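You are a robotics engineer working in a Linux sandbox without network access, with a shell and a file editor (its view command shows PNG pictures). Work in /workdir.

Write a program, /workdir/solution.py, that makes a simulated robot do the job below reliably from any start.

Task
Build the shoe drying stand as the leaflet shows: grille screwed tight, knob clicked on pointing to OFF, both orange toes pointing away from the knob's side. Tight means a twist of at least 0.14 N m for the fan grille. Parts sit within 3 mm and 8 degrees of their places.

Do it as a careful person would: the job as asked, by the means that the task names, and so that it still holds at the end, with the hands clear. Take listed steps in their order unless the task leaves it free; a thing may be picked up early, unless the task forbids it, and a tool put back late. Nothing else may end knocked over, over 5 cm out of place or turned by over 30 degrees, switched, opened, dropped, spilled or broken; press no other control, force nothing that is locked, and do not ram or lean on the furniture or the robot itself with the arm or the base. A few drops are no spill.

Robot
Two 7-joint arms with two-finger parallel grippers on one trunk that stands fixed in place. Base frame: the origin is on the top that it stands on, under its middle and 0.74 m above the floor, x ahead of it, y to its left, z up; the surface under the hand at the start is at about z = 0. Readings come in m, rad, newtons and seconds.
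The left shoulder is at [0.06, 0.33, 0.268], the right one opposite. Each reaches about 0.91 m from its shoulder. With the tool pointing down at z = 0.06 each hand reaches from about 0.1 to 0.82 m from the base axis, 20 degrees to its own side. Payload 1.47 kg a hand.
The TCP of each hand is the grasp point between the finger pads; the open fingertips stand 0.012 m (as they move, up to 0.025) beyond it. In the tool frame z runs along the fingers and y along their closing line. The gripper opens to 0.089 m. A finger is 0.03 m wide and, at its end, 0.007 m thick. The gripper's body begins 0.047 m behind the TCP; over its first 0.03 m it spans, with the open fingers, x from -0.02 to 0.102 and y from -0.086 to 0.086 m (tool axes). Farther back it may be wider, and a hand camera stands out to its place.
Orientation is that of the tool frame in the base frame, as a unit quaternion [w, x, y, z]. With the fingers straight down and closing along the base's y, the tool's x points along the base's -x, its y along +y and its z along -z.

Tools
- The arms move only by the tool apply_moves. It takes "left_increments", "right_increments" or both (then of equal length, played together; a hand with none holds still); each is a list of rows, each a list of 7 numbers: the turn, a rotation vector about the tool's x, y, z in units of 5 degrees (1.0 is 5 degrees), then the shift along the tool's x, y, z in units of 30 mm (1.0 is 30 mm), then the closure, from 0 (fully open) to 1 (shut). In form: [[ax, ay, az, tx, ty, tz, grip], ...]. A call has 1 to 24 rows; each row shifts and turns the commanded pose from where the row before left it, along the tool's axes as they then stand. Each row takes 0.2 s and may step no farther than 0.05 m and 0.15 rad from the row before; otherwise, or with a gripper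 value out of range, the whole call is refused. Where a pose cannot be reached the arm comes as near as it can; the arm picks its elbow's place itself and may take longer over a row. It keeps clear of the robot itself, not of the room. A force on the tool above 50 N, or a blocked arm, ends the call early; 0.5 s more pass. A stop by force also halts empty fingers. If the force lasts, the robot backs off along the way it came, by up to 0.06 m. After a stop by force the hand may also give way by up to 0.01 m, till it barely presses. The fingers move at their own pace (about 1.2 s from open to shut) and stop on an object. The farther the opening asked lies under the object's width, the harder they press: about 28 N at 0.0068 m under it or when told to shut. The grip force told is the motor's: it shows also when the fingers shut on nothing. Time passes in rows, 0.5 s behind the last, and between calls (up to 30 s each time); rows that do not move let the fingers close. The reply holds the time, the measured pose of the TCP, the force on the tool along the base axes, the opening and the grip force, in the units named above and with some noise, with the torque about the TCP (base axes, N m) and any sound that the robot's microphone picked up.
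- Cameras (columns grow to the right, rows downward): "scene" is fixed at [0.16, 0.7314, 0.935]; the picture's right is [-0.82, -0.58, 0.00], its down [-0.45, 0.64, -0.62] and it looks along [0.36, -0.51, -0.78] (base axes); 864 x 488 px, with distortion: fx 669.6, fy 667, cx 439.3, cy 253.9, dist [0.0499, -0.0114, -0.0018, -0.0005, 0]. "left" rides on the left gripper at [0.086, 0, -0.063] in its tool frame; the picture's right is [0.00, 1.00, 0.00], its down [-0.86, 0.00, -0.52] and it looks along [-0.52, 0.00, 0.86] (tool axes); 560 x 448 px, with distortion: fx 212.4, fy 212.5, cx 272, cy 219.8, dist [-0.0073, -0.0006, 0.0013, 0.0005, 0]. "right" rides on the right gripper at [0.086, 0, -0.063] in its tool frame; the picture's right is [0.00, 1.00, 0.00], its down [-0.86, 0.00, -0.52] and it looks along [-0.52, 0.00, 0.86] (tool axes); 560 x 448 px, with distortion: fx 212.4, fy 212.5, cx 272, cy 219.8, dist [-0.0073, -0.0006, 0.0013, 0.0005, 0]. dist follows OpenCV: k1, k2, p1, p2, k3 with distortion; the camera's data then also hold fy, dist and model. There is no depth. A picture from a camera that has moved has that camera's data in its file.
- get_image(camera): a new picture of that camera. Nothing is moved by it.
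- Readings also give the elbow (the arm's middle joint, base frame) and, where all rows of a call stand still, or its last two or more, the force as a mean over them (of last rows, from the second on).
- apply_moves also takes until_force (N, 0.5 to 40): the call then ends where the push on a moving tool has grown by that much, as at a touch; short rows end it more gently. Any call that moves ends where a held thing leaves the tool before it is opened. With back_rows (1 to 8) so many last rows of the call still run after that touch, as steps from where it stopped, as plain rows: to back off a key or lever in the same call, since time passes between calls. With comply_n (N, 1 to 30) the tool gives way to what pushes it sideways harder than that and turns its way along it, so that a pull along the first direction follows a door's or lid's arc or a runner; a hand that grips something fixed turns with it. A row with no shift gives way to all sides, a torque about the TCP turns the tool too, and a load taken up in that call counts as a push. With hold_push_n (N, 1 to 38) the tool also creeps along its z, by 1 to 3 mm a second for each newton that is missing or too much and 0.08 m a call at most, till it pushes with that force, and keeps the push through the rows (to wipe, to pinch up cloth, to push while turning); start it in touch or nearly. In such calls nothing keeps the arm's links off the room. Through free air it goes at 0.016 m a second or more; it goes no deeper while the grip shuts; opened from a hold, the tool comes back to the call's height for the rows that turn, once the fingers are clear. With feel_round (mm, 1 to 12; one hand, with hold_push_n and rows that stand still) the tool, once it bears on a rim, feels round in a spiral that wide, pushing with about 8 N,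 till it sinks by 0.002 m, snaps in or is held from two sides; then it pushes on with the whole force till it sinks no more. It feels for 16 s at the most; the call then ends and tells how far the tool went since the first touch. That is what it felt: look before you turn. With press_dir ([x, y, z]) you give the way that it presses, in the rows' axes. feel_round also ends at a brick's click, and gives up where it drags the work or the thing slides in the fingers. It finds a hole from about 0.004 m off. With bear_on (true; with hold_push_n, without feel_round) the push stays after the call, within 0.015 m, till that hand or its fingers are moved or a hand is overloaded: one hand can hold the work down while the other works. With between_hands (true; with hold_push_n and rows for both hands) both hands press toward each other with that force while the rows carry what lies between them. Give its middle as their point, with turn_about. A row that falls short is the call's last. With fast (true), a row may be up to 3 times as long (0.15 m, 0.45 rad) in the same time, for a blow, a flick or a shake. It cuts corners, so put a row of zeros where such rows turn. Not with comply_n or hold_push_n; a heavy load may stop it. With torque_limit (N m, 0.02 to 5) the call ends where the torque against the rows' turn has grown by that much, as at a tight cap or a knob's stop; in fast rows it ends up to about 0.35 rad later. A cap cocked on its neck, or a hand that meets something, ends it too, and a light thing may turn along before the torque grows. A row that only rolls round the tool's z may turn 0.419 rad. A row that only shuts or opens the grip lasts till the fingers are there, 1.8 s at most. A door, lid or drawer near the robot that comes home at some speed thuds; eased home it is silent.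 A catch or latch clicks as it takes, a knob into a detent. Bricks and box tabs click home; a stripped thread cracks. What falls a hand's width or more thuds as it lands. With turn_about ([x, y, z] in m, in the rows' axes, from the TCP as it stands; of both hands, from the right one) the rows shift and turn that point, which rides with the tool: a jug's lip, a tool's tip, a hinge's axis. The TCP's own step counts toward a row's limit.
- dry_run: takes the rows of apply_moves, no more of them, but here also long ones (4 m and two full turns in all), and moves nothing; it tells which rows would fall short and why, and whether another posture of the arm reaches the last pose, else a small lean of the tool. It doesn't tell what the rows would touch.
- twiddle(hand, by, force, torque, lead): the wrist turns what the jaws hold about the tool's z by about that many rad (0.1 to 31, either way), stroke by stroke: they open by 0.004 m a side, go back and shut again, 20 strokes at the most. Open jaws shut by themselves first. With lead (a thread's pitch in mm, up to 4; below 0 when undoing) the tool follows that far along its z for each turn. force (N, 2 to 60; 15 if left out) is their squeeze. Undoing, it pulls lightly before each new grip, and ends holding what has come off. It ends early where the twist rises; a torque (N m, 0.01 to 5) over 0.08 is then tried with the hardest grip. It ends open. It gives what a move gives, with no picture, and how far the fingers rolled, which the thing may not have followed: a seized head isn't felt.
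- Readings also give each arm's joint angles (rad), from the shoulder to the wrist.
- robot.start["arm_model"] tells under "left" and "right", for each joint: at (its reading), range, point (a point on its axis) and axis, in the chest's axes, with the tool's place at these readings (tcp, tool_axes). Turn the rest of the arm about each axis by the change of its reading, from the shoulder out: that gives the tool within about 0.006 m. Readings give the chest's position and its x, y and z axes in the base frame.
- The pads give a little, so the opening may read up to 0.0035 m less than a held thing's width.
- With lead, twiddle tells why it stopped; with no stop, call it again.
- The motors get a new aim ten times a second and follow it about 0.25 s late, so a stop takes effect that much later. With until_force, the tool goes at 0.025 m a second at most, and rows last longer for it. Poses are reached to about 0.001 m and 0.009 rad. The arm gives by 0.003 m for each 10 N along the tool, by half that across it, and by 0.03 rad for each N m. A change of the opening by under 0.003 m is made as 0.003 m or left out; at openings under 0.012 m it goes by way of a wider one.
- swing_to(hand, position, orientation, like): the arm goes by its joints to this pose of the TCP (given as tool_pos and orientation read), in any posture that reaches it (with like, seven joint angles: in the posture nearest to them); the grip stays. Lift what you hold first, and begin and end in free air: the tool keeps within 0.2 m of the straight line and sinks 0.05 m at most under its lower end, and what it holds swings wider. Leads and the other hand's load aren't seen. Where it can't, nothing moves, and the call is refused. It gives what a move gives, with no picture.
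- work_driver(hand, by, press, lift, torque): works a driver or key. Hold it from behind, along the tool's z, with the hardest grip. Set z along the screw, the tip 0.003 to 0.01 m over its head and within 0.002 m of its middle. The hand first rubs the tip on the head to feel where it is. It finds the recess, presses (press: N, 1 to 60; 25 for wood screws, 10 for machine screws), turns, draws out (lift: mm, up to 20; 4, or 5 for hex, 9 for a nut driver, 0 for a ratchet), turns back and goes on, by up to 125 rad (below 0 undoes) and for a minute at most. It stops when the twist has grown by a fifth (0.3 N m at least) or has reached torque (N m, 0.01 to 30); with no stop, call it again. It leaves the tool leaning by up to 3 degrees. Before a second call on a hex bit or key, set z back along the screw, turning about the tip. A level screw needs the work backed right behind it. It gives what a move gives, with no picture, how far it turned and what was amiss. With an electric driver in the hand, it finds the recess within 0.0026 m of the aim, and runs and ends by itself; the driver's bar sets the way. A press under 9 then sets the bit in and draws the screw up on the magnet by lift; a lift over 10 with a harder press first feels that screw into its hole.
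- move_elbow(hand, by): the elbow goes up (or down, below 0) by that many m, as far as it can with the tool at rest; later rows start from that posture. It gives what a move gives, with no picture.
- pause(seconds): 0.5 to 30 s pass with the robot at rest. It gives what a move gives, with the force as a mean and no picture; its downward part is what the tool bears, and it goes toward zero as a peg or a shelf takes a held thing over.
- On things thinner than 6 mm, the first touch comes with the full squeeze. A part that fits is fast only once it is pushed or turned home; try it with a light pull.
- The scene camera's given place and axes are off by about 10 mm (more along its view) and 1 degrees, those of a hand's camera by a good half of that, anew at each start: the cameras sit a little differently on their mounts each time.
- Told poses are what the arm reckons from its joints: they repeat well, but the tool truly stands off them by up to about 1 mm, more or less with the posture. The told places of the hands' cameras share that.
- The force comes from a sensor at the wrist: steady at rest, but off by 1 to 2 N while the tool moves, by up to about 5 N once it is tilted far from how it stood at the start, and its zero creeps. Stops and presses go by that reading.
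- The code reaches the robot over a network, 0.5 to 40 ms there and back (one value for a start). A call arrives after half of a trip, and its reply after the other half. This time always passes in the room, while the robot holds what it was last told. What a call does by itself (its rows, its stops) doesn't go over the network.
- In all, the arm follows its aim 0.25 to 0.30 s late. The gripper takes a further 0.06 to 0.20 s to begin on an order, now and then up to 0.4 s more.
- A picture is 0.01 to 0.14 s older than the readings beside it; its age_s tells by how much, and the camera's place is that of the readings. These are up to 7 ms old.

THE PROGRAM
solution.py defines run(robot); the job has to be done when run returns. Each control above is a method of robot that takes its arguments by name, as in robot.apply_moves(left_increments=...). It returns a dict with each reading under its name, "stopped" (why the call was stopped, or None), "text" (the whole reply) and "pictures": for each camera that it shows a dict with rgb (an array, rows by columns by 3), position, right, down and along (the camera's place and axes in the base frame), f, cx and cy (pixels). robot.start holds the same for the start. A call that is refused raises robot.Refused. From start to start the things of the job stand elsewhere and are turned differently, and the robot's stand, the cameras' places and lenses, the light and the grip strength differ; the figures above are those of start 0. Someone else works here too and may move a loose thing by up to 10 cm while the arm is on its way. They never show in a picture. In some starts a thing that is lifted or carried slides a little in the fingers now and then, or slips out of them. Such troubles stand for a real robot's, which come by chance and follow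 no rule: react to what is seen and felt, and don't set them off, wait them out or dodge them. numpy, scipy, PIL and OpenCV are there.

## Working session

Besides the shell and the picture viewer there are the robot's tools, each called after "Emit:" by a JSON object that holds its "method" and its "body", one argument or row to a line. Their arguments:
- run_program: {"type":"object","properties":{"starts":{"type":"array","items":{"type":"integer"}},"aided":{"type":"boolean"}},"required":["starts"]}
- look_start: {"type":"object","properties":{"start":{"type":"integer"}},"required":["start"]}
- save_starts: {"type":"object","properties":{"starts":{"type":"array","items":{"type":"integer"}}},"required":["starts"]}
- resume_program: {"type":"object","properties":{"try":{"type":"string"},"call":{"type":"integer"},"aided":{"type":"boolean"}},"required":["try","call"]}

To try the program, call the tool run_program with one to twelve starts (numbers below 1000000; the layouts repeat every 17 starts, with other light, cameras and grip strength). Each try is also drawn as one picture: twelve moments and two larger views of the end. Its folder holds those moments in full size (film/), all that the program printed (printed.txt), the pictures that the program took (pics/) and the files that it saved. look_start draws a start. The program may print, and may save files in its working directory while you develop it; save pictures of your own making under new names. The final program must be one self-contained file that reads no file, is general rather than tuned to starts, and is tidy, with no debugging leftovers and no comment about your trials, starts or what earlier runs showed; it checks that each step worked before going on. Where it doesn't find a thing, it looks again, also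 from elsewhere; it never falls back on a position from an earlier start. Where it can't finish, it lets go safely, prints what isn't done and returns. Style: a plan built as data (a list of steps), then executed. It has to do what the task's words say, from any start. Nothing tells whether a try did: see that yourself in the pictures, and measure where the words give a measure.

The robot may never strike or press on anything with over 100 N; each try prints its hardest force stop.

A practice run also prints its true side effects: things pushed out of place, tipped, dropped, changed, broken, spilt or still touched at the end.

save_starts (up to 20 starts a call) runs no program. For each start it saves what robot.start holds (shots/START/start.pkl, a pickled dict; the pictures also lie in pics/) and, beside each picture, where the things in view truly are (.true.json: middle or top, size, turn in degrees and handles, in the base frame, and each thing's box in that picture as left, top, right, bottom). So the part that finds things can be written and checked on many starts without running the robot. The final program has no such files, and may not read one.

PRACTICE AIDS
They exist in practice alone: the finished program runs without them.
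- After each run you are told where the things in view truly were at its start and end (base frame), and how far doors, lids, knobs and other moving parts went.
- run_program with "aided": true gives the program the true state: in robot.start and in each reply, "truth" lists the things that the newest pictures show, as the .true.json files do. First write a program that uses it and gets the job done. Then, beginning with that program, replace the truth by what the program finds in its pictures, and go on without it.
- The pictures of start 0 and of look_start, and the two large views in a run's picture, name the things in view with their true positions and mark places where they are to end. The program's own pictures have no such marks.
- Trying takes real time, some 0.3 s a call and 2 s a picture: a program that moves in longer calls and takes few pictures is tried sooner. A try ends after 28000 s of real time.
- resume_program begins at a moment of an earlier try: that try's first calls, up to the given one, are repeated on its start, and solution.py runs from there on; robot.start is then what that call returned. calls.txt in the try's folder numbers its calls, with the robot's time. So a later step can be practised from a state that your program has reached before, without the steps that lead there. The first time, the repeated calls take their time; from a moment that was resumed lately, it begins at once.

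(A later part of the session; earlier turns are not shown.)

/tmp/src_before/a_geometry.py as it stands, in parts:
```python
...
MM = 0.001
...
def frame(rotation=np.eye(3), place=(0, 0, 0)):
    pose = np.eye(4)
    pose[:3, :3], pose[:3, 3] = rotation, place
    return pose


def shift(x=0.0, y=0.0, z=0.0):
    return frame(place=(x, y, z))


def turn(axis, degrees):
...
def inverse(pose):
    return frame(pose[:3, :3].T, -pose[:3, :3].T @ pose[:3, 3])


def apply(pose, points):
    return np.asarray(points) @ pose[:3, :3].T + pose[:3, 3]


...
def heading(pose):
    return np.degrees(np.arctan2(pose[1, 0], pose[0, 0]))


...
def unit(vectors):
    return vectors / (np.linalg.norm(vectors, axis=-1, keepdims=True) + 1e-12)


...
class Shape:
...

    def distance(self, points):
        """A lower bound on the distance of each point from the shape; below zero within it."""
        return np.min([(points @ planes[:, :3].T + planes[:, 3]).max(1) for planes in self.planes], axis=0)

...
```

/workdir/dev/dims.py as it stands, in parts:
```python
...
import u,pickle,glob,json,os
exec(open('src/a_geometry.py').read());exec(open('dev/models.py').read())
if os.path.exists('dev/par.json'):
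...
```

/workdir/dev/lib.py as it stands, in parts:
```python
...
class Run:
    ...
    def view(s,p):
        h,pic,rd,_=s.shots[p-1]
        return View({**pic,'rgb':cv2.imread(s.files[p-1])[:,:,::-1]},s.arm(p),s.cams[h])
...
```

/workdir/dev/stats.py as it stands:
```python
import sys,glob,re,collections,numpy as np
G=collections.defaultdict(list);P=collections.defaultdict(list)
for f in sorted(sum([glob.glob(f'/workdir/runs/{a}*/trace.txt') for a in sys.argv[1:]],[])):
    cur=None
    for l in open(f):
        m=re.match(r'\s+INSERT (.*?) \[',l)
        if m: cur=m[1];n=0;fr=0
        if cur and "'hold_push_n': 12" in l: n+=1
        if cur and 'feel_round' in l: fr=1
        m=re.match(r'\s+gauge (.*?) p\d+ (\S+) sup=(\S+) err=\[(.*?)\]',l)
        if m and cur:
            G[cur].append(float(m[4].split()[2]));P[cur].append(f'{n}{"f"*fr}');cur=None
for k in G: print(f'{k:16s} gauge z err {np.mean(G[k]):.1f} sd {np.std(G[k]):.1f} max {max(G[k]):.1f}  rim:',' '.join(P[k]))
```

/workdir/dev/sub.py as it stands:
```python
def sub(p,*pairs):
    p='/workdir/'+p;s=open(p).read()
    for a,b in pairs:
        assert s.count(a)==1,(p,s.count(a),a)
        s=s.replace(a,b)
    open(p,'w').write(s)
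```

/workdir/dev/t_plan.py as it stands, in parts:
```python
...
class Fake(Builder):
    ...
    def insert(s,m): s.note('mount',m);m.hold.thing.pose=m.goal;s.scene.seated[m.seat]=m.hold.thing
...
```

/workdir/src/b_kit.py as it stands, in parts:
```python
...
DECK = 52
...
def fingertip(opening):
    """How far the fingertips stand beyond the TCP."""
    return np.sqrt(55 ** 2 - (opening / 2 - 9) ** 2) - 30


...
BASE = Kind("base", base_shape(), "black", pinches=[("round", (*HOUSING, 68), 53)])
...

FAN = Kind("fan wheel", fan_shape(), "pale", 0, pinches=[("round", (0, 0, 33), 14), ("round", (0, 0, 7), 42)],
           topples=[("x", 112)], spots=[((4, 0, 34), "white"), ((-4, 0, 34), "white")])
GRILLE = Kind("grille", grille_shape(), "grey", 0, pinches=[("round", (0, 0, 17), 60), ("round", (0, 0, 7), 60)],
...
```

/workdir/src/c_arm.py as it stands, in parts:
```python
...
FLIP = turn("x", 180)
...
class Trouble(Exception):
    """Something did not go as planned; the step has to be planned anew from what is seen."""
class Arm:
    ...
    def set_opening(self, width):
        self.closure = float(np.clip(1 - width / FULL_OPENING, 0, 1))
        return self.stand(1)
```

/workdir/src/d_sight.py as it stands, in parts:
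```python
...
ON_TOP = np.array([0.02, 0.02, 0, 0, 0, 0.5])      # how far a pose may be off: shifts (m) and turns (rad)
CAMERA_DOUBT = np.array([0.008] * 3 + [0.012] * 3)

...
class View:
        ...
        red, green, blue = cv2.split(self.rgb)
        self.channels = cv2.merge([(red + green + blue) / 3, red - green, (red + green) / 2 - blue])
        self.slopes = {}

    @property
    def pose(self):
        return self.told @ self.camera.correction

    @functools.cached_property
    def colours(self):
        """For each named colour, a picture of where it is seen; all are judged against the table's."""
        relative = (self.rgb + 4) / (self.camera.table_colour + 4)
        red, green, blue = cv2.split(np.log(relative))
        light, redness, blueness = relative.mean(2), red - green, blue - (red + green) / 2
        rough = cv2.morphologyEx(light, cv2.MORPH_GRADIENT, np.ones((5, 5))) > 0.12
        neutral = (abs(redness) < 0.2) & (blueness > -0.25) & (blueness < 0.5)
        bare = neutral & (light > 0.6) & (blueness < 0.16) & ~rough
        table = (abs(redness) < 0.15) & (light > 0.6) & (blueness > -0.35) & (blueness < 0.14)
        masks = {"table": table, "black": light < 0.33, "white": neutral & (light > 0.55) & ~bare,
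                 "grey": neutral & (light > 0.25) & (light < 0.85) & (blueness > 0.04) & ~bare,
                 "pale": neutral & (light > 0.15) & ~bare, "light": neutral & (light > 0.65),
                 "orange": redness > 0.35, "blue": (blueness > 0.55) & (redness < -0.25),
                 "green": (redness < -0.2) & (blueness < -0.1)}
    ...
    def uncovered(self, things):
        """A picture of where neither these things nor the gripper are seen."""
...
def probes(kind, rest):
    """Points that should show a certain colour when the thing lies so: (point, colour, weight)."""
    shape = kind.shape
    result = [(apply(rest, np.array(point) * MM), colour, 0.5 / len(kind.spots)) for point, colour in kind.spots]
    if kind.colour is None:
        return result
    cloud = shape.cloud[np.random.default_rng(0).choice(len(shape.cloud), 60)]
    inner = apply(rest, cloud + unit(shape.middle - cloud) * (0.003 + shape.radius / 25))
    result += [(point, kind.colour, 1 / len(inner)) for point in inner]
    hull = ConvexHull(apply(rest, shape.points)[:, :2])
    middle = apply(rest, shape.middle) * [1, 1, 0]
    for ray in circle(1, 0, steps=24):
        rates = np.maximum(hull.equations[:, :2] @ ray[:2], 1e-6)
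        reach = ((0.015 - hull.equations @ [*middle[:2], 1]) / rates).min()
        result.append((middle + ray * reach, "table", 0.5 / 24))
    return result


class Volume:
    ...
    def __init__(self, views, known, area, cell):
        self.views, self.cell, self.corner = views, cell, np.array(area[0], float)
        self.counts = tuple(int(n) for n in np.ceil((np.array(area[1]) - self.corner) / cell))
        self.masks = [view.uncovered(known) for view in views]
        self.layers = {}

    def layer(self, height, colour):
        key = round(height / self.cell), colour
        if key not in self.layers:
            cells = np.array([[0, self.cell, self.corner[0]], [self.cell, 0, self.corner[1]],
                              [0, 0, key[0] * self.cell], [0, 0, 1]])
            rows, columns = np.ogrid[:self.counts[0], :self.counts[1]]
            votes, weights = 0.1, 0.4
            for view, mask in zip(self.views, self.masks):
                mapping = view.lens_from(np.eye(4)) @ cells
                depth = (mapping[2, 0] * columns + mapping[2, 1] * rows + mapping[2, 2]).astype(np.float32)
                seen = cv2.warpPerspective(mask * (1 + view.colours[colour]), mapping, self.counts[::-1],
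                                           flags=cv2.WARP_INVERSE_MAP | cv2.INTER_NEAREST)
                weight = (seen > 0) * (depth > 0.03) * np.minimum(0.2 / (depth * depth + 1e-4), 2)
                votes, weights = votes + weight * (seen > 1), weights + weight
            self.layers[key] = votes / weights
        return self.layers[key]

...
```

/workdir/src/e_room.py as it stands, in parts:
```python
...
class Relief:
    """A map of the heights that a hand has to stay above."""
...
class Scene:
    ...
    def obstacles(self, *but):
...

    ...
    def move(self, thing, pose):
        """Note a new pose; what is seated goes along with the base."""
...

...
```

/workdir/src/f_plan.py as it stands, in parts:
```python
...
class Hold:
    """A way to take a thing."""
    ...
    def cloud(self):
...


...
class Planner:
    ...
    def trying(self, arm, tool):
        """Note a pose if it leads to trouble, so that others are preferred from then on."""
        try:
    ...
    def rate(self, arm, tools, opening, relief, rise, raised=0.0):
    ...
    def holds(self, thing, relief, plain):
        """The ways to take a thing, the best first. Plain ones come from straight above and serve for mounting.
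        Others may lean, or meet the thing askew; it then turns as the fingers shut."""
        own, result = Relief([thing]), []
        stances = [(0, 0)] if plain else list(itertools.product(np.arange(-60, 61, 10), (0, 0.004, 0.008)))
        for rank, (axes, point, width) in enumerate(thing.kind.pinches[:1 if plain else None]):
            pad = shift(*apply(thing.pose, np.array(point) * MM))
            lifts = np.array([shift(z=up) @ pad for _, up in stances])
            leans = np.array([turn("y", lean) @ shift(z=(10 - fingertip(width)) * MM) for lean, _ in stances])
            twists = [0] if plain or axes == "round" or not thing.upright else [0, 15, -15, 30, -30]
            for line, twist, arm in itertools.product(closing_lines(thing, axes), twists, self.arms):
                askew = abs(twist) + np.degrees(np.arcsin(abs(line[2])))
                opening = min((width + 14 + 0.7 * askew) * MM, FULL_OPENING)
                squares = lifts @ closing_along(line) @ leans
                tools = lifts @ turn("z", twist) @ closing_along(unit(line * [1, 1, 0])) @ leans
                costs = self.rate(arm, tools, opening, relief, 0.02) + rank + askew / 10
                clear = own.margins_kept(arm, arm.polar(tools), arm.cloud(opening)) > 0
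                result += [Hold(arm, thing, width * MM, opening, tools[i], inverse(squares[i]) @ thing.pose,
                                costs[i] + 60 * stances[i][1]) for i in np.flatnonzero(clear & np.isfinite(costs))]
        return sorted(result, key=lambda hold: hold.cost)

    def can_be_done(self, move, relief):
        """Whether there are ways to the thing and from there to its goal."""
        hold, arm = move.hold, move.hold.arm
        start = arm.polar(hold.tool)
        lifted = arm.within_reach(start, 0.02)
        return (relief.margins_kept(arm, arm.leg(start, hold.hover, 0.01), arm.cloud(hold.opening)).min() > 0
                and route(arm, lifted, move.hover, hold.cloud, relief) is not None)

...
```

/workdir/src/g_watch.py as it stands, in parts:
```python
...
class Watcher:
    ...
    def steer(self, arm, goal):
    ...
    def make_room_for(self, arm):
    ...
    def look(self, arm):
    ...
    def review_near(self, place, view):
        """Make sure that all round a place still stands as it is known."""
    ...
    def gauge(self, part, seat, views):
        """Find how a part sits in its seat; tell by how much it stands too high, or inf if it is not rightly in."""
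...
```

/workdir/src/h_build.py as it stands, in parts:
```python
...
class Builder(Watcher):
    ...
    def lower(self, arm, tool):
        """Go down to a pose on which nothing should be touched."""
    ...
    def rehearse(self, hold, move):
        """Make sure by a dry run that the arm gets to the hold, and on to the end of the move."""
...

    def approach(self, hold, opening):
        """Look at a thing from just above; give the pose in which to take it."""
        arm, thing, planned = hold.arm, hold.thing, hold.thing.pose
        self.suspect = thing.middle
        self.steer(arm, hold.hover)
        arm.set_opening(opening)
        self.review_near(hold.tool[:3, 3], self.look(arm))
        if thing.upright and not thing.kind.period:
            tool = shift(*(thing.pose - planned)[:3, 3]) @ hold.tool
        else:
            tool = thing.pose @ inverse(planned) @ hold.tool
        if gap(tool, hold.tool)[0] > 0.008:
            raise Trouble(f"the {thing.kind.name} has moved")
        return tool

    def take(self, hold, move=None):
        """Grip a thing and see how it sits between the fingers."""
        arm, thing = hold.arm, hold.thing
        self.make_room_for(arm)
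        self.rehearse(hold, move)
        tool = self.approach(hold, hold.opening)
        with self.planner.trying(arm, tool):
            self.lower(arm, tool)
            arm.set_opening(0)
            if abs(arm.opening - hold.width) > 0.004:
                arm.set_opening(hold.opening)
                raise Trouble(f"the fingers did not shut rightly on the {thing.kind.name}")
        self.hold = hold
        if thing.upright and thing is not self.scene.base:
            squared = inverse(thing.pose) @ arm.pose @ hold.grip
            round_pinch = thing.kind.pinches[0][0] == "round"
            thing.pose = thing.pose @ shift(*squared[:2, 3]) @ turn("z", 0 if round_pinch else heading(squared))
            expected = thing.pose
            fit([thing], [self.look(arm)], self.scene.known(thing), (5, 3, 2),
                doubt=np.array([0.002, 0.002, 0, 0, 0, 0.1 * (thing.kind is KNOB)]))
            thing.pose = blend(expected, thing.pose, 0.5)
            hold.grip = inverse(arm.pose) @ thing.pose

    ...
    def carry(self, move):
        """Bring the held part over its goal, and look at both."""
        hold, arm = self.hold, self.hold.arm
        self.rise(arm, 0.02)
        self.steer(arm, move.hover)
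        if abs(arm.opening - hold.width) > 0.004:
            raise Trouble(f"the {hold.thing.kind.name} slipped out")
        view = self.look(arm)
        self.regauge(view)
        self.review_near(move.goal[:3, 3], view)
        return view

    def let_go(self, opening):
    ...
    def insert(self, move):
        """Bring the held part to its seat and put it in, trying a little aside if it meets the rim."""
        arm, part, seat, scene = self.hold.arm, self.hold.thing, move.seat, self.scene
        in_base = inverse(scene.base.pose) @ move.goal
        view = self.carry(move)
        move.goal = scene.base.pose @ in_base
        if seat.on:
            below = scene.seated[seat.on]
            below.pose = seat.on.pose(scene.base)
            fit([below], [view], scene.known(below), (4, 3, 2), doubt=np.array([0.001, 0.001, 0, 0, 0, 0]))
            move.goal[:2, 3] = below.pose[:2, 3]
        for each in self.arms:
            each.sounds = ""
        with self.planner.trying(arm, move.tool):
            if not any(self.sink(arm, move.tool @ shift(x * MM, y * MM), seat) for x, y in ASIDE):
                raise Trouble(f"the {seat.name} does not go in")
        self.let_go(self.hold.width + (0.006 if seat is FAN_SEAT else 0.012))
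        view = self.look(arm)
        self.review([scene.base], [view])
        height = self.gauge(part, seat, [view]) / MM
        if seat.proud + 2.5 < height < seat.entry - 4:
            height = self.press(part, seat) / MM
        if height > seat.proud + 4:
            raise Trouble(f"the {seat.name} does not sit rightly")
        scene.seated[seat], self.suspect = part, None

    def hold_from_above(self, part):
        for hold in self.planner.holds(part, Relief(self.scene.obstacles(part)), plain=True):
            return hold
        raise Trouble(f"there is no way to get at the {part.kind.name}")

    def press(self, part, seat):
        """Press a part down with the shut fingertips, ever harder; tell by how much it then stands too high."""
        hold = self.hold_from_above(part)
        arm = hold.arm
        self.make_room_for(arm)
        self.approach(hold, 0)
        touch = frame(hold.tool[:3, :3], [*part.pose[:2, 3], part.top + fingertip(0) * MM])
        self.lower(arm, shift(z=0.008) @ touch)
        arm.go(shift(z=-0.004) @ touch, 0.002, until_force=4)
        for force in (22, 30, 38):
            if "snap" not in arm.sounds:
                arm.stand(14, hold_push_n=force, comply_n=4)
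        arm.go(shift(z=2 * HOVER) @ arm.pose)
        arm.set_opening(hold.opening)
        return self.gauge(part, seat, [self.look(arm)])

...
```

```bash
cd /workdir && python - <<'EOF'
import sys;sys.path.insert(0,'dev')
from sub import sub
sub('src/f_plan.py',('''        stances = [(0, 0)] if plain else list(itertools.product(np.arange(-60, 61, 10), (0, 0.004, 0.008)))
''','''        stances = [(0, 0)] if plain else [(lean, share * (0.007 + 0.008 * min(abs(lean) / 40, 1)))
                                          for lean in range(-60, 61, 10) for share in (0, 0.5, 1)]
'''))
sub('src/b_kit.py',('topples=[("x", 112)], spots','topples=[("x", 97.7), ("x", 123)], spots'),('("round", (0, 0, 7), 42)]','("round", (0, 0, 14), 41)]'))
EOF
for s in 23 27 34 38 49 57 69 81; do timeout 100 python dev/t_topple.py $s $((s+1)) v; done; dev/build.sh
```

```text
23 FAIL fan wheel ('x', 123) [0.75 0.16 0.02] gap 0.048 4s 0

('fan wheel', ('x', 123)) X
27 FAIL fan wheel ('x', 123) [0.45 0.1  0.02] gap 0.040 9s 1
RESTAGE grille     r 0.0/0.7 from [ 0.46 42.35  0.03 -0.   -0.   32.65] to [ 0.37 38.42  0.03 -0.   -0.   44.58] open 0.074
('fan wheel', ('x', 123)) X
34 ok fan wheel ('x', 97.7) [0.45 0.46 0.02] gap 0.222 0s 1
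RESTAGE fan wheel  l 3.4/5.4 from [  0.4   21.88   0.04 -49.8  -33.46 -56.1 ] to [ 0.42 22.16  0.04 -5.14 37.35  7.84] open 0.028
('fan wheel', ('x', 97.7)) 1
38 ok filter ('y', 90) [ 0.33 -0.33  0.01] gap 0.093 1s 2
RESTAGE filter     r 1.6/3.0 from [ 0.28  1.22  0.03 -0.   -0.   20.35] to [ 0.39 41.72  0.03 -0.   -0.   18.28] open 0.064
RESTAGE filter     l 5.0/6.1 from [  0.49 -52.42   0.03 -46.22 -19.07 -67.58] to [  0.5  -58.25   0.04  21.05  34.02 -31.75] open 0.064
('filter', ('y', 90)) 2
49 FAIL fan wheel ('x', 97.7) [0.6  0.09 0.02] gap 0.017 8s 1
RESTAGE grille     l 0.0/1.1 from [  0.48 -16.7    0.03  -0.     0.   -13.3 ] to [  0.39 -19.59   0.03  -0.     0.    -2.41] open 0.074
('fan wheel', ('x', 97.7)) X
57 FAIL fan wheel ('x', 123) [0.74 0.15 0.02] gap 0.041 4s 0

('fan wheel', ('x', 123)) X
69 FAIL fan wheel ('x', 123) [ 0.77 -0.13  0.02] gap 0.111 4s 0

('fan wheel', ('x', 123)) X
81 ok fan wheel ('x', 97.7) [0.58 0.24 0.02] gap 0.060 5s 2
RESTAGE long duct  l 0.0/0.8 from [  0.52   2.71   0.08  -0.     0.   -26.71] to [  0.63 -57.31   0.08  -0.     0.    -2.69] open 0.048
RESTAGE fan wheel  l 3.8/5.1 from [  0.53  -6.43   0.04 -59.48  -7.87 -82.46] to [  0.37 -12.42   0.04  -8.11  36.82  12.42] open 0.028
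('fan wheel', ('x', 97.7)) 2
1958 solution.py
```

Emit:
{"method": "run_program", "body": {
  "starts": [1,2,3,8,9,10],
  "aided": true
}}

```text
start 1: the program ran to its end; ended at 659 s after 427 calls; force stops 0; side effects: none; picture: runs/019_start1/film.png
truly, at the start (base frame, m): drying stand base middle [0.564, -0.054, 0.039], turned -91.0 degrees; long air duct middle [0.597, 0.277, 0.048], turned -13.0 degrees; long air duct middle [0.329, -0.096, 0.048], turned 147.0 degrees; long air duct middle [0.607, 0.366, 0.048], turned -63.0 degrees; long air duct middle [0.613, -0.374, 0.048], turned 39.0 degrees; short air duct middle [0.52, 0.186, 0.036], turned -15.0 degrees; shoe nozzle middle [0.383, 0.008, 0.029], turned 1.0 degrees; glove paddle middle [0.507, 0.296, 0.04], turned -89.0 degrees; short air duct middle [0.431, -0.462, 0.036], turned -151.0 degrees; shoe nozzle middle [0.39, -0.25, 0.029], turned -86.0 degrees; glove paddle middle [0.654, -0.284, 0.04], turned 70.0 degrees; fan wheel middle [0.756, -0.114, 0.017], turned 122.0 degrees; odor filter middle [0.621, 0.184, 0.023], turned 147.0 degrees; fan grille middle [0.406, 0.266, 0.011], turned 110.0 degrees; timer knob middle [0.501, -0.356, 0.009], turned 128.0 degrees
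truly, at the end (base frame, m): drying stand base middle [0.564, -0.054, 0.039], turned -91.0 degrees; long air duct middle [0.611, 0.007, 0.1], turned -2.0 degrees; long air duct middle [0.52, -0.183, 0.1], turned 89.0 degrees; long air duct middle [0.526, 0.077, 0.1], turned -91.0 degrees; long air duct middle [0.608, -0.117, 0.1], turned -1.0 degrees; short air duct middle [0.611, 0.007, 0.168], turned -2.0 degrees; shoe nozzle middle [0.625, 0.006, 0.216], turned -92.0 degrees; glove paddle middle [0.526, 0.078, 0.172], turned -91.0 degrees; short air duct middle [0.607, -0.118, 0.168], turned -91.0 degrees; shoe nozzle middle [0.621, -0.118, 0.216], turned -92.0 degrees; glove paddle middle [0.52, -0.182, 0.172], turned 89.0 degrees; fan wheel middle [0.531, -0.053, 0.069], turned 133.0 degrees; odor filter middle [0.529, 0.019, 0.075], turned 89.0 degrees; fan grille middle [0.532, -0.053, 0.082], turned 27.0 degrees; timer knob middle [0.517, -0.123, 0.061], turned -93.0 degrees
The stand is built.
CHECK worst 2.3 mm 2 deg; short duct [ 1.2 -1.9  0.1] yaw 0 tilt 0; nozzle [ 1.  -2.1 -0.1] yaw -1 tilt 0
elbow 0.25 t=659 cpu 23s calls 426 pics 83

start 2: the program ran to its end; ended at 747 s after 458 calls; force stops 0; side effects: none; picture: runs/019_start2/film.png
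truly, at the start (base frame, m): drying stand base middle [0.606, -0.025, 0.039], turned -88.0 degrees; long air duct middle [0.565, 0.358, 0.048], turned 48.0 degrees; long air duct middle [0.778, -0.128, 0.048], turned -165.0 degrees; long air duct middle [0.337, 0.296, 0.048], turned 44.0 degrees; long air duct middle [0.642, -0.24, 0.048], turned -127.0 degrees; short air duct middle [0.728, 0.25, 0.036], turned -154.0 degrees; shoe nozzle middle [0.615, 0.244, 0.029], turned -100.0 degrees; glove paddle middle [0.389, 0.148, 0.04], turned 16.0 degrees; short air duct middle [0.703, -0.413, 0.036], turned -41.0 degrees; shoe nozzle middle [0.563, -0.267, 0.029], turned -166.0 degrees; glove paddle middle [0.36, -0.326, 0.04], turned 77.0 degrees; fan wheel middle [0.442, 0.069, 0.017], turned -108.0 degrees; odor filter middle [0.626, -0.339, 0.023], turned -105.0 degrees; fan grille middle [0.288, -0.074, 0.011], turned 149.0 degrees; timer knob middle [0.47, -0.05, 0.009], turned 98.0 degrees
truly, at the end (base frame, m): drying stand base middle [0.584, -0.026, 0.039], turned -89.0 degrees; long air duct middle [0.541, 0.103, 0.1], turned 91.0 degrees; long air duct middle [0.547, -0.157, 0.1], turned -179.0 degrees; long air duct middle [0.629, 0.037, 0.1], turned 91.0 degrees; long air duct middle [0.631, -0.088, 0.1], turned -179.0 degrees; short air duct middle [0.629, 0.037, 0.168], turned -89.0 degrees; shoe nozzle middle [0.642, 0.037, 0.216], turned -89.0 degrees; glove paddle middle [0.541, 0.103, 0.172], turned -89.0 degrees; short air duct middle [0.631, -0.088, 0.168], turned 1.0 degrees; shoe nozzle middle [0.645, -0.088, 0.216], turned -89.0 degrees; glove paddle middle [0.546, -0.156, 0.172], turned 91.0 degrees; fan wheel middle [0.553, -0.027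, 0.069], turned -113.0 degrees; odor filter middle [0.548, 0.045, 0.075], turned -89.0 degrees; fan grille middle [0.552, -0.027, 0.082], turned 154.0 degrees; timer knob middle [0.541, -0.097, 0.061], turned -90.0 degrees
Trouble at 'put the paddles on the front long ducts': the base is not where it was
The stand is built.
CHECK worst 1.3 mm 1 deg
elbow 0.40 t=747 cpu 26s calls 457 pics 90

start 3: the program ran to its end; ended at 732 s after 443 calls; force stops 0; side effects: none; picture: runs/019_start3/film.png
truly, at the start (base frame, m): drying stand base middle [0.49, 0.05, 0.039], turned -90.0 degrees; long air duct middle [0.66, -0.021, 0.048], turned -147.0 degrees; long air duct middle [0.471, -0.164, 0.048], turned -87.0 degrees; long air duct middle [0.351, 0.2, 0.048], turned 124.0 degrees; long air duct middle [0.346, -0.033, 0.048], turned 80.0 degrees; short air duct middle [0.305, 0.325, 0.036], turned -13.0 degrees; shoe nozzle middle [0.222, 0.135, 0.029], turned -157.0 degrees; glove paddle middle [0.551, 0.44, 0.04], turned -171.0 degrees; short air duct middle [0.467, -0.25, 0.036], turned 173.0 degrees; shoe nozzle middle [0.72, -0.14, 0.029], turned -26.0 degrees; glove paddle middle [0.617, -0.131, 0.04], turned -151.0 degrees; fan wheel middle [0.326, 0.397, 0.017], turned -64.0 degrees; odor filter middle [0.256, -0.195, 0.023], turned 58.0 degrees; fan grille middle [0.445, 0.356, 0.011], turned 115.0 degrees; timer knob middle [0.324, -0.307, 0.009], turned 16.0 degrees
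truly, at the end (base frame, m): drying stand base middle [0.487, 0.051, 0.039], turned -91.0 degrees; long air duct middle [0.445, -0.078, 0.1], turned 179.0 degrees; long air duct middle [0.532, -0.012, 0.1], turned 0.0 degrees; long air duct middle [0.534, 0.112, 0.1], turned 89.0 degrees; long air duct middle [0.449, 0.182, 0.1], turned 89.0 degrees; short air duct middle [0.534, 0.113, 0.168], turned 0.0 degrees; shoe nozzle middle [0.548, 0.113, 0.216], turned -90.0 degrees; glove paddle middle [0.444, -0.078, 0.172], turned 89.0 degrees; short air duct middle [0.532, -0.012, 0.168], turned 180.0 degrees; shoe nozzle middle [0.547, -0.012, 0.216], turned -90.0 degrees; glove paddle middle [0.449, 0.182, 0.172], turned -91.0 degrees; fan wheel middle [0.455, 0.051, 0.069], turned -165.0 degrees; odor filter middle [0.453, 0.123, 0.075], turned 89.0 degrees; fan grille middle [0.455, 0.052, 0.082], turned 79.0 degrees; timer knob middle [0.441, -0.018, 0.061], turned -91.0 degrees
Trouble at 'put the fan wheel on its pin': the grille is not where it was
The stand is built.
CHECK worst 1.1 mm 1 deg
elbow 0.40 t=732 cpu 23s calls 442 pics 84

start 8: the program ran to its end; ended at 809 s after 515 calls; force stops 0; side effects: none; picture: runs/019_start8/film.png
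truly, at the start (base frame, m): drying stand base middle [0.647, 0.006, 0.039], turned -91.0 degrees; long air duct middle [0.422, 0.136, 0.048], turned -129.0 degrees; long air duct middle [0.719, -0.23, 0.048], turned -179.0 degrees; long air duct middle [0.828, -0.001, 0.048], turned 100.0 degrees; long air duct middle [0.659, -0.283, 0.048], turned 93.0 degrees; short air duct middle [0.703, 0.365, 0.036], turned -42.0 degrees; shoe nozzle middle [0.571, 0.237, 0.029], turned -37.0 degrees; glove paddle middle [0.762, 0.211, 0.04], turned 86.0 degrees; short air duct middle [0.524, -0.296, 0.036], turned 175.0 degrees; shoe nozzle middle [0.776, -0.366, 0.029], turned -132.0 degrees; glove paddle middle [0.497, -0.055, 0.04], turned -75.0 degrees; fan wheel middle [0.352, 0.121, 0.017], turned -24.0 degrees; odor filter middle [0.446, -0.139, 0.023], turned -131.0 degrees; fan grille middle [0.474, 0.05, 0.011], turned 61.0 degrees; timer knob middle [0.613, -0.223, 0.009], turned 142.0 degrees
truly, at the end (base frame, m): drying stand base middle [0.589, 0.009, 0.039], turned -89.0 degrees; long air duct middle [0.546, 0.138, 0.1], turned -89.0 degrees; long air duct middle [0.633, 0.071, 0.1], turned -179.0 degrees; long air duct middle [0.55, -0.122, 0.1], turned 90.0 degrees; long air duct middle [0.636, -0.053, 0.1], turned 90.0 degrees; short air duct middle [0.633, 0.072, 0.168], turned 1.0 degrees; shoe nozzle middle [0.647, 0.072, 0.216], turned -89.0 degrees; glove paddle middle [0.55, -0.122, 0.172], turned -90.0 degrees; short air duct middle [0.636, -0.053, 0.168], turned -179.0 degrees; shoe nozzle middle [0.649, -0.053, 0.216], turned -89.0 degrees; glove paddle middle [0.546, 0.138, 0.172], turned -89.0 degrees; fan wheel middle [0.556, 0.008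, 0.069], turned -157.0 degrees; odor filter middle [0.551, 0.08, 0.075], turned -88.0 degrees; fan grille middle [0.557, 0.008, 0.082], turned 20.0 degrees; timer knob middle [0.545, -0.062, 0.061], turned -91.0 degrees
Trouble at 'have the base within reach': the grille is not where it was
The stand is built.
CHECK worst 1.7 mm 2 deg
elbow 0.35 t=809 cpu 36s calls 514 pics 102

start 9: the program ran to its end; ended at 506 s after 274 calls; force stops 0; side effects: none; picture: runs/019_start9/film.png
truly, at the start (base frame, m): drying stand base middle [0.541, -0.04, 0.039], turned -88.0 degrees; long air duct middle [0.386, -0.067, 0.048], turned 64.0 degrees; long air duct middle [0.681, -0.157, 0.048], turned 25.0 degrees; long air duct middle [0.524, 0.359, 0.048], turned -80.0 degrees; long air duct middle [0.516, -0.452, 0.048], turned 28.0 degrees; short air duct middle [0.348, 0.142, 0.036], turned -9.0 degrees; shoe nozzle middle [0.649, 0.181, 0.029], turned -84.0 degrees; glove paddle middle [0.544, 0.199, 0.04], turned -125.0 degrees; short air duct middle [0.465, -0.3, 0.036], turned 12.0 degrees; shoe nozzle middle [0.694, -0.316, 0.029], turned -69.0 degrees; glove paddle middle [0.433, -0.437, 0.04], turned -31.0 degrees; fan wheel middle [0.4, 0.067, 0.017], turned 13.0 degrees; odor filter middle [0.429, -0.221, 0.023], turned 6.0 degrees; fan grille middle [0.709, -0.024, 0.011], turned 65.0 degrees; timer knob middle [0.346, -0.147, 0.009], turned -126.0 degrees
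truly, at the end (base frame, m): drying stand base middle [0.541, -0.04, 0.039], turned -88.0 degrees; long air duct middle [0.386, -0.067, 0.048], turned 64.0 degrees; long air duct middle [0.681, -0.157, 0.048], turned 25.0 degrees; long air duct middle [0.516, -0.452, 0.048], turned 28.0 degrees; shoe nozzle middle [0.649, 0.181, 0.029], turned -84.0 degrees; glove paddle middle [0.544, 0.199, 0.04], turned -125.0 degrees; short air duct middle [0.465, -0.3, 0.036], turned 12.0 degrees; shoe nozzle middle [0.694, -0.316, 0.029], turned -69.0 degrees; glove paddle middle [0.433, -0.437, 0.04], turned -31.0 degrees; fan wheel middle [0.509, -0.041, 0.069], turned -21.0 degrees; odor filter middle [0.429, -0.221, 0.023], turned 6.0 degrees; fan grille middle [0.276, 0.001, 0.011], turned 88.0 degrees; timer knob middle [0.346, -0.147, 0.009], turned -126.0 degrees
Trouble at 'put the fan wheel on its pin': the fan wheel is not where it was
Trouble at 'put the fan wheel on its pin': there is no way to get at the fan wheel
Trouble at 'lay out the parts that are hard to get at': the fingers did not shut rightly on the fan wheel
Trouble at 'lay out the parts that are hard to get at': the fingers did not shut rightly on the fan wheel
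Trouble at 'lay out the parts that are hard to get at': the fingers did not shut rightly on the fan wheel
Trouble at 'lay out the parts that are hard to get at': the fingers did not shut rightly on the fan wheel
Trouble at 'lay out the parts that are hard to get at': the fingers did not shut rightly on the fan wheel
Trouble at 'lay out the parts that are hard to get at': the fingers did not shut rightly on the fan wheel
Trouble at 'lay out the parts that are hard to get at': the fingers did not shut rightly on the fan wheel
Trouble at 'lay out the parts that are hard to get at': the fingers did not shut rightly on the fan wheel
Not done: lay out the parts that are hard to get at; put the fan wheel on its pin; set the grille on the housing; screw the grille tight; set the knob on its shaft; point the knob to OFF; click the knob on; see that the knob still points to OFF; put the filter in its slot; put the long ducts on the base; put the short ducts on the rear long ducts; put the nozzles on the short ducts, toes away from the knob's side; put the paddles on the front long ducts; check the stand; take the hands away
CHECK worst 395.0 mm 86 deg; grille [ -50.2 -231.4  -71.1] yaw 0 tilt 0; knob [  30.1 -153.6  -52. ] yaw -38 tilt 0; filter [249.  -82.2 -52. ] yaw -86 tilt 0; rear long duct [183.8  89.8 -52.4] yaw 23 tilt 0; rear long duct [ 59.8  89.8 -52.4] yaw 23 tilt 0; front long duct [ 151.6 -115.8  -52.4] yaw -28 tilt 0; front long duct [-108.4 -115.8  -52.4] yaw -28 tilt 0; short duct [-126.6 -232.5 -131.9] yaw -11 tilt 0; short duct [ 195.2 -131.  -131.9] yaw 10 tilt 0; nozzle [-155.1   55.4 -187.1] yaw 4 tilt 0; nozzle [ 219.2   83.1 -187.1] yaw 19 tilt 0; paddle [-108.7   51.3 -132. ] yaw -37 tilt 0; paddle [-368.7   51.3 -132. ] yaw -37 tilt 0
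elbow 0.39 t=506 cpu 46s calls 273 pics 67

start 10: the program ran to its end; ended at 765 s after 475 calls; force stops 0; side effects: none; picture: runs/019_start10/film.png
truly, at the start (base frame, m): drying stand base middle [0.636, 0.043, 0.039], turned -94.0 degrees; long air duct middle [0.552, 0.365, 0.048], turned 17.0 degrees; long air duct middle [0.661, -0.391, 0.048], turned -151.0 degrees; long air duct middle [0.511, 0.451, 0.048], turned 17.0 degrees; long air duct middle [0.481, -0.048, 0.048], turned -156.0 degrees; short air duct middle [0.436, 0.312, 0.036], turned -69.0 degrees; shoe nozzle middle [0.707, 0.392, 0.029], turned 123.0 degrees; glove paddle middle [0.574, 0.25, 0.04], turned -158.0 degrees; short air duct middle [0.546, -0.195, 0.036], turned 100.0 degrees; shoe nozzle middle [0.465, -0.307, 0.029], turned 127.0 degrees; glove paddle middle [0.413, -0.174, 0.04], turned 30.0 degrees; fan wheel middle [0.388, 0.122, 0.017], turned -151.0 degrees; odor filter middle [0.78, -0.082, 0.023], turned 110.0 degrees; fan grille middle [0.399, -0.021, 0.011], turned 142.0 degrees; timer knob middle [0.695, -0.266, 0.009], turned 35.0 degrees
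truly, at the end (base frame, m): drying stand base middle [0.585, 0.032, 0.039], turned -92.0 degrees; long air duct middle [0.633, 0.092, 0.1], turned -2.0 degrees; long air duct middle [0.628, -0.032, 0.1], turned 177.0 degrees; long air duct middle [0.55, 0.164, 0.1], turned -3.0 degrees; long air duct middle [0.539, -0.096, 0.1], turned 178.0 degrees; short air duct middle [0.633, 0.092, 0.168], turned -92.0 degrees; shoe nozzle middle [0.647, 0.091, 0.216], turned -92.0 degrees; glove paddle middle [0.55, 0.163, 0.172], turned 87.0 degrees; short air duct middle [0.628, -0.032, 0.168], turned 177.0 degrees; shoe nozzle middle [0.642, -0.032, 0.216], turned -93.0 degrees; glove paddle middle [0.539, -0.096, 0.172], turned 88.0 degrees; fan wheel middle [0.553, 0.034, 0.069], turned -156.0 degrees; odor filter middle [0.553, 0.106, 0.076], turned 88.0 degrees; fan grille middle [0.553, 0.034, 0.082], turned 143.0 degrees; timer knob middle [0.537, -0.036, 0.061], turned -94.0 degrees
The stand is built.
CHECK worst 1.9 mm 2 deg
elbow 0.39 t=765 cpu 29s calls 474 pics 93
```

```bash
cd /workdir && cut -c1-190 runs/019_start9/trace.txt | head -50
```

```text
SURVEY
TAKE #37 t=58.4 grille right [ 0.72 25.17  0.03  0.84 -9.96  4.83] cost 0.1
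    held p16 w=0.0597 err=[-1.  -0.1  0.1] yaw=0 tilt=0 grip [-2.9  0.3 27.6]
  SETDOWN [  0.39  57.01   0.03  -0.85 -10.26  -4.  ]
    regauge p17 sup=0.44 SLID [-0.3  0.  -1.4  0.   2.  -0. ] err=[-0.3 -1.1  1.4] yaw=0 tilt=0
    #53 r {'until_force': 3} z=0.0287 F=[0.1, 0.0, 0.5] M=[0.0, 0.03, 0.01] w=0.0597 force
TAKE #56 t=94.8 fan wheel right [ 0.52 49.42  0.05 -0.   -0.   10.58] cost 0.2
      review base p19 n1 0.31/384 err=[ 1.4 -1.1  0. ] yaw=0.7 tilt=0
      review fan wheel p19 n1 0.02/145 err=[48.6 68.2  0.1] yaw=0 tilt=0
!!! TROUBLE #63 p19 the fan wheel is not where it was
LOOK AT [0.4  0.07 0.02]
      review fan wheel p23 n4 0.02/324 err=[49.9 70.8  0.1] yaw=0 tilt=0
TAKE #74 t=124.6 fan wheel right [ 0.44 48.59  0.05 -0.   -0.   41.41] cost 0.2
    held p25 w=0.0136 err=[ 0.  -0.6  0.1] yaw=0 tilt=0 grip [-0.5  0.2 47. ]
  INSERT fan wheel [ 0.53 32.74  0.1  -0.1   0.06 13.56] home z=0.0990
    regauge p26 sup=0.40  err=[-0.5 -1.3  0.2] yaw=0 tilt=0
    #93 r {'until_force': 6} z=0.1251 F=[0.4, -0.1, 0.2] M=[0.0, 0.07, 0.01] w=0.0136 force
    #94 r {'hold_push_n': 12, 'comply_n': 2} z=0.1247 F=[0.0, -1.1, 11.0] M=[0.06, 0.0, -0.01] w=0.0136
    #96 r {'hold_push_n': 14, 'feel_round': 4} z=0.0981 F=[-0.3, -0.3, 1.8] M=[-0.01, 0.0, 0.01] w=0.0128 the right went: [0.0019, -0.0027, -0.0265] it sank and bears again, or is held from 
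    #97 r {'hold_push_n': 14, 'comply_n': 2} z=0.098 F=[-2.3, -1.0, 14.2] M=[0.01, 0.01, -0.01] w=0.0128
    gauge fan wheel p27 2.8 sup=0.87 err=[0.8 0.2 2.9] yaw=0 tilt=0
  PRESS fan wheel
!!! TROUBLE #101 p27 there is no way to get at the fan wheel
LOOK AT [ 0.51 -0.04  0.07]
TAKE #110 t=189.5 fan wheel left [  0.58 -39.62   0.11  -0.    -0.     9.62] cost 1.6
!!! TROUBLE #122 p32 the fingers did not shut rightly on the fan wheel
LOOK AT [ 0.51 -0.04  0.07]
  SWING left [-1.731, 0.115, 1.986, 1.655, -0.105, 1.538, 0.251]
     -> [0.129, -0.051, 0.045, 1.663, 0.002, 1.524, 0.164] [ 0.46 -9.98  0.38  0.04 -0.23  9.52]
TAKE #136 t=243.1 fan wheel right [ 0.53 32.75  0.11 -0.   -0.   12.25] cost 1.6
!!! TROUBLE #145 p37 the fingers did not shut rightly on the fan wheel
LOOK AT [ 0.51 -0.04  0.07]
TAKE #154 t=273.4 fan wheel left [  0.58 -39.57   0.11  -0.     0.   -80.43] cost 2.3
!!! TROUBLE #166 p42 the fingers did not shut rightly on the fan wheel
LOOK AT [ 0.51 -0.04  0.07]
TAKE #177 t=321.7 fan wheel right [  0.53  32.81   0.11   0.     0.   -92.81] cost 2.2
    #186 r {} z=0.1104 F=[-0.1, -0.3, 1.1] M=[0.02, 0.04, 0.01] w=0.0 the held thing left the tool
!!! TROUBLE #187 p47 the fingers did not shut rightly on the fan wheel
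LOOK AT [ 0.51 -0.04  0.07]
TAKE #196 t=352.0 fan wheel left [  0.58 -39.6    0.11   0.    -0.    99.6 ] cost 2.8
!!! TROUBLE #207 p52 the fingers did not shut rightly on the fan wheel
LOOK AT [ 0.51 -0.04  0.07]
TAKE #218 t=396.7 fan wheel right [  0.53  32.8    0.11   0.    -0.   102.2 ] cost 2.8
!!! TROUBLE #228 p57 the fingers did not shut rightly on the fan wheel
LOOK AT [ 0.51 -0.04  0.07]
TAKE #237 t=427.6 fan wheel left [   0.58  -39.62    0.11    0.      0.   -155.38] cost 4.1
!!! TROUBLE #250 p62 the fingers did not shut rightly on the fan wheel
LOOK AT [ 0.51 -0.04  0.07]
TAKE #261 t=480.7 fan wheel right [   0.53   32.73    0.11    0.      0.   -152.73] cost 4.3
!!! TROUBLE #271 p67 the fingers did not shut rightly on the fan wheel
```

```bash
cd /workdir && grep -B6 -A6 TROUBLE runs/019_start2/trace.txt | cut -c1-170; grep -c PRESS runs/019_start*/trace.txt; python dev/stats.py 019; grep -h "SLID" runs/019_start*/trace.txt | cut -c1-150
```

```text
  INSERT nozzle [  0.62  22.87   0.24  -0.06   0.22 -21.78] home z=0.2388
    regauge p72 sup=0.84 SLID [ 0.3  0.  -1.3  0.  -0.3  0. ] err=[-0.7 -0.2  0.7] yaw=0.3 tilt=0
    #369 r {'hold_push_n': 14, 'comply_n': 2} z=0.2384 F=[-0.6, -0.3, 14.0] M=[-0.15, 0.24, 0.01] w=0.0341
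    gauge nozzle p73 1.6 sup=0.84 err=[-0.6  0.3  1.7] yaw=-0.5 tilt=0
TAKE #373 t=610.5 paddle left [  0.38 -29.07   0.07  -0.    -0.    44.88] cost 0.0
      review base p74 n1 0.35/122 err=[ 1.1 -0.3  0. ] yaw=1.3 tilt=0
!!! TROUBLE #381 p74 the base is not where it was
LOOK AT [ 0.58 -0.03  0.04]
TAKE #395 t=648.4 paddle left [  0.37 -28.95   0.07  -0.    -0.    44.15] cost 0.0
    held p80 w=0.0161 err=[-0.8  0.1  0. ] yaw=-0.3 tilt=0 grip [-0.   0.1 71.9]
  INSERT paddle [  0.53 -25.26   0.2    0.04   0.25 -63.56] home z=0.2039
    regauge p81 sup=0.72  err=[-0.3  0.7  0.2] yaw=0.3 tilt=0
    #414 l {'hold_push_n': 14, 'comply_n': 2} z=0.2037 F=[-0.2, 0.0, 12.3] M=[-0.03, -0.06, -0.03] w=0.0161
runs/019_start1/trace.txt:1
runs/019_start10/trace.txt:1
runs/019_start2/trace.txt:1
runs/019_start3/trace.txt:1
runs/019_start8/trace.txt:1
runs/019_start9/trace.txt:1
fan wheel        gauge z err 1.7 sd 0.8 max 2.9  rim: 0 0 1f 1f 0 1f
grille           gauge z err 0.3 sd 0.9 max 1.4  rim: 0 0 0 0 0
knob             gauge z err -0.0 sd 0.7 max 0.9  rim: 1 0 1f 1 0
filter           gauge z err 1.0 sd 0.6 max 1.6  rim: 1 0 0 1f 0
front long duct  gauge z err 0.3 sd 0.6 max 1.5  rim: 0 0 0 0 0 0 1 1f 0 0
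rear long duct   gauge z err 0.7 sd 0.3 max 1.4  rim: 0 0 0 0 0 1f 0 0 0 0
short duct       gauge z err 0.4 sd 0.4 max 0.9  rim: 0 0 0 0 0 0 0 0 0 0
nozzle           gauge z err 0.8 sd 0.4 max 1.7  rim: 0 0 0 0 0 0 1 0 0 0
paddle           gauge z err 0.5 sd 0.9 max 1.8  rim: 0 0 0 0 0 0 0 0 0 0
    regauge p46 sup=0.48 SLID [ 0.1  0.   4.5 -0.  -0.5 -0. ] err=[-0.3 -0.8 -0.8] yaw=-0.4 tilt=0
    regauge p72 sup=0.84 SLID [ 0.3  0.  -1.3  0.  -0.3  0. ] err=[-0.7 -0.2  0.7] yaw=0.3 tilt=0
    regauge p85 sup=0.73 SLID [-0.1  0.  -1.5 -0.   0.5  0. ] err=[ 0.2 -0.2  1.8] yaw=0.3 tilt=0
    regauge p33 sup=0.79 SLID [-0.5 -0.1  2.8 -1.1  2.3 -1.5] err=[-0.8  0.8  1.2] yaw=-0.2 tilt=1
    regauge p59 sup=0.69 SLID [ 0.1 -0.1  4.9  0.  -0.6 -0. ] err=[-0.8  0.   0.6] yaw=-0.0 tilt=1
    regauge p75 sup=0.62 SLID [-0.2  0.  -1.5  0.   0.8  0. ] err=[0.7 0.5 1.7] yaw=0.0 tilt=0
    regauge p32 sup=0.87 SLID [-0.1  0.  -1.5  0.   0.3 -0. ] err=[ 0.2 -0.3  1.3] yaw=0.2 tilt=0
    regauge p81 sup=0.74 SLID [-0.4  0.  -0.6 -0.  -0.2 -0. ] err=[ 0.6 -0.5  1.1] yaw=-0.3 tilt=0
    regauge p17 sup=0.44 SLID [-0.3  0.  -1.4  0.   2.  -0. ] err=[-0.3 -1.1  1.4] yaw=0 tilt=0
```

```bash
cd /workdir && python - <<'EOF'
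import sys;sys.path.insert(0,'dev')
from sub import sub
sub('src/d_sight.py',
('''        self.masks = [view.uncovered(known) for view in views]
''','''        tall = [thing for thing in known if thing.kind is not BASE]
        self.masks = [(view.uncovered(known), view.uncovered(tall)) for view in views]
'''),
('''            for view, mask in zip(self.views, self.masks):
''','''            for view, (below_deck, above_deck) in zip(self.views, self.masks):
                mask = above_deck if height > DECK * MM else below_deck
'''),
('''CAMERA_DOUBT =''','''ANYHOW = np.array([0.02] * 3 + [0.5] * 3)
CAMERA_DOUBT ='''),
('''    cloud = shape.cloud[np.random.default_rng(0).choice(len(shape.cloud), 60)]
    inner = apply(rest, cloud + unit(shape.middle - cloud) * (0.003 + shape.radius / 25))
    result += [(point, kind.colour, 1 / len(inner)) for point in inner]
''','''    result += [(point, kind.colour, 1 / len(shape.inner)) for point in apply(rest, shape.inner)]
'''))
sub('src/a_geometry.py',('''    def distance(self, points):''','''    @functools.cached_property
    def inner(self):
        """A few points that lie a little under the surface."""
        points = self.cloud[np.random.default_rng(0).choice(len(self.cloud), 60)]
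        return points + unit(self.middle - points) * (0.003 + self.radius / 25)

    def distance(self, points):'''))
sub('src/f_plan.py',('''    def can_be_done(self''','''    def pressing(self, part):
        """The best way to set the shut fingertips on top of a part."""
        relief = Relief(self.scene.obstacles(part))
        tools = shift(*part.pose[:2, 3], part.top + fingertip(0) * MM) @ [
            turn("z", heading(part.pose) + angle) @ FLIP for angle in range(0, 360, 30)]
        holds = [Hold(arm, part, 0, 0, tool, inverse(tool) @ part.pose, cost) for arm in self.arms
                 for tool, cost in zip(tools, self.rate(arm, tools, 0, relief, 0.02)) if cost < np.inf]
        if not holds:
            raise Trouble(f"there is no way to press on the {part.kind.name}")
        return min(holds, key=lambda hold: hold.cost)

    def can_be_done(self'''))
sub('src/h_build.py',
('''    def hold_from_above(self, part):
        for hold in self.planner.holds(part, Relief(self.scene.obstacles(part)), plain=True):
            return hold
        raise Trouble(f"there is no way to get at the {part.kind.name}")

''',''),
('''        hold = self.hold_from_above(part)
        arm = hold.arm
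        self.make_room_for(arm)
        self.approach(hold, 0)
        touch = frame(hold.tool[:3, :3], [*part.pose[:2, 3], part.top + fingertip(0) * MM])
        self.lower(arm, shift(z=0.008) @ touch)
''','''        hold = self.planner.pressing(part)
        arm = hold.arm
        with self.planner.trying(arm, hold.tool):
            touch = self.approach(hold)
            self.lower(arm, shift(z=0.008) @ touch)
'''),
('''        arm.set_opening(hold.opening)
        return self.gauge(part, seat, [self.look(arm)])
''','''        arm.set_opening(0.05)
        return self.gauge(part, seat, [self.look(arm)])
'''),
('''        hold = self.hold_from_above(part)
        self.take(hold)
''','''        holds = self.planner.holds(part, Relief(self.scene.obstacles(part)), plain=True)
        if not holds:
            raise Trouble(f"there is no way to get at the {part.kind.name}")
        hold = holds[0]
        self.take(hold)
'''),
('''    def approach(self, hold, opening):
        """Look at a thing from just above; give the pose in which to take it."""
        arm, thing, planned = hold.arm, hold.thing, hold.thing.pose
        self.suspect = thing.middle
        self.steer(arm, hold.hover)
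        arm.set_opening(opening)
''','''    def approach(self, hold, move=None):
        """Look at a thing from just above; give the pose in which to take it."""
        arm, thing, planned = hold.arm, hold.thing, hold.thing.pose
        self.make_room_for(arm)
        self.rehearse(hold, move)
        self.suspect = thing.middle
        self.steer(arm, hold.hover)
        arm.set_opening(hold.opening)
'''),
('''        self.make_room_for(arm)
        self.rehearse(hold, move)
        tool = self.approach(hold, hold.opening)
        with self.planner.trying(arm, tool):
            self.lower(arm, tool)
''','''        with self.planner.trying(arm, hold.tool):
            self.lower(arm, self.approach(hold, move))
'''),
('''        self.review_near(move.goal[:3, 3], view)
        return view
''','''        with self.planner.trying(arm, move.tool):
            self.review_near(move.goal[:3, 3], view)
        return view
'''))
EOF
grep -n "trying" src/*.py
```

```text
src/f_plan.py:133:    def trying(self, arm, tool):
src/h_build.py:28:            with self.planner.trying(arm, stage.tool):
src/h_build.py:54:        with self.planner.trying(arm, hold.tool):
src/h_build.py:94:        with self.planner.trying(arm, move.tool):
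src/h_build.py:152:        """Bring the held part to its seat and put it in, trying a little aside if it meets the rim."""
src/h_build.py:164:        with self.planner.trying(arm, move.tool):
src/h_build.py:181:        with self.planner.trying(arm, hold.tool):
```

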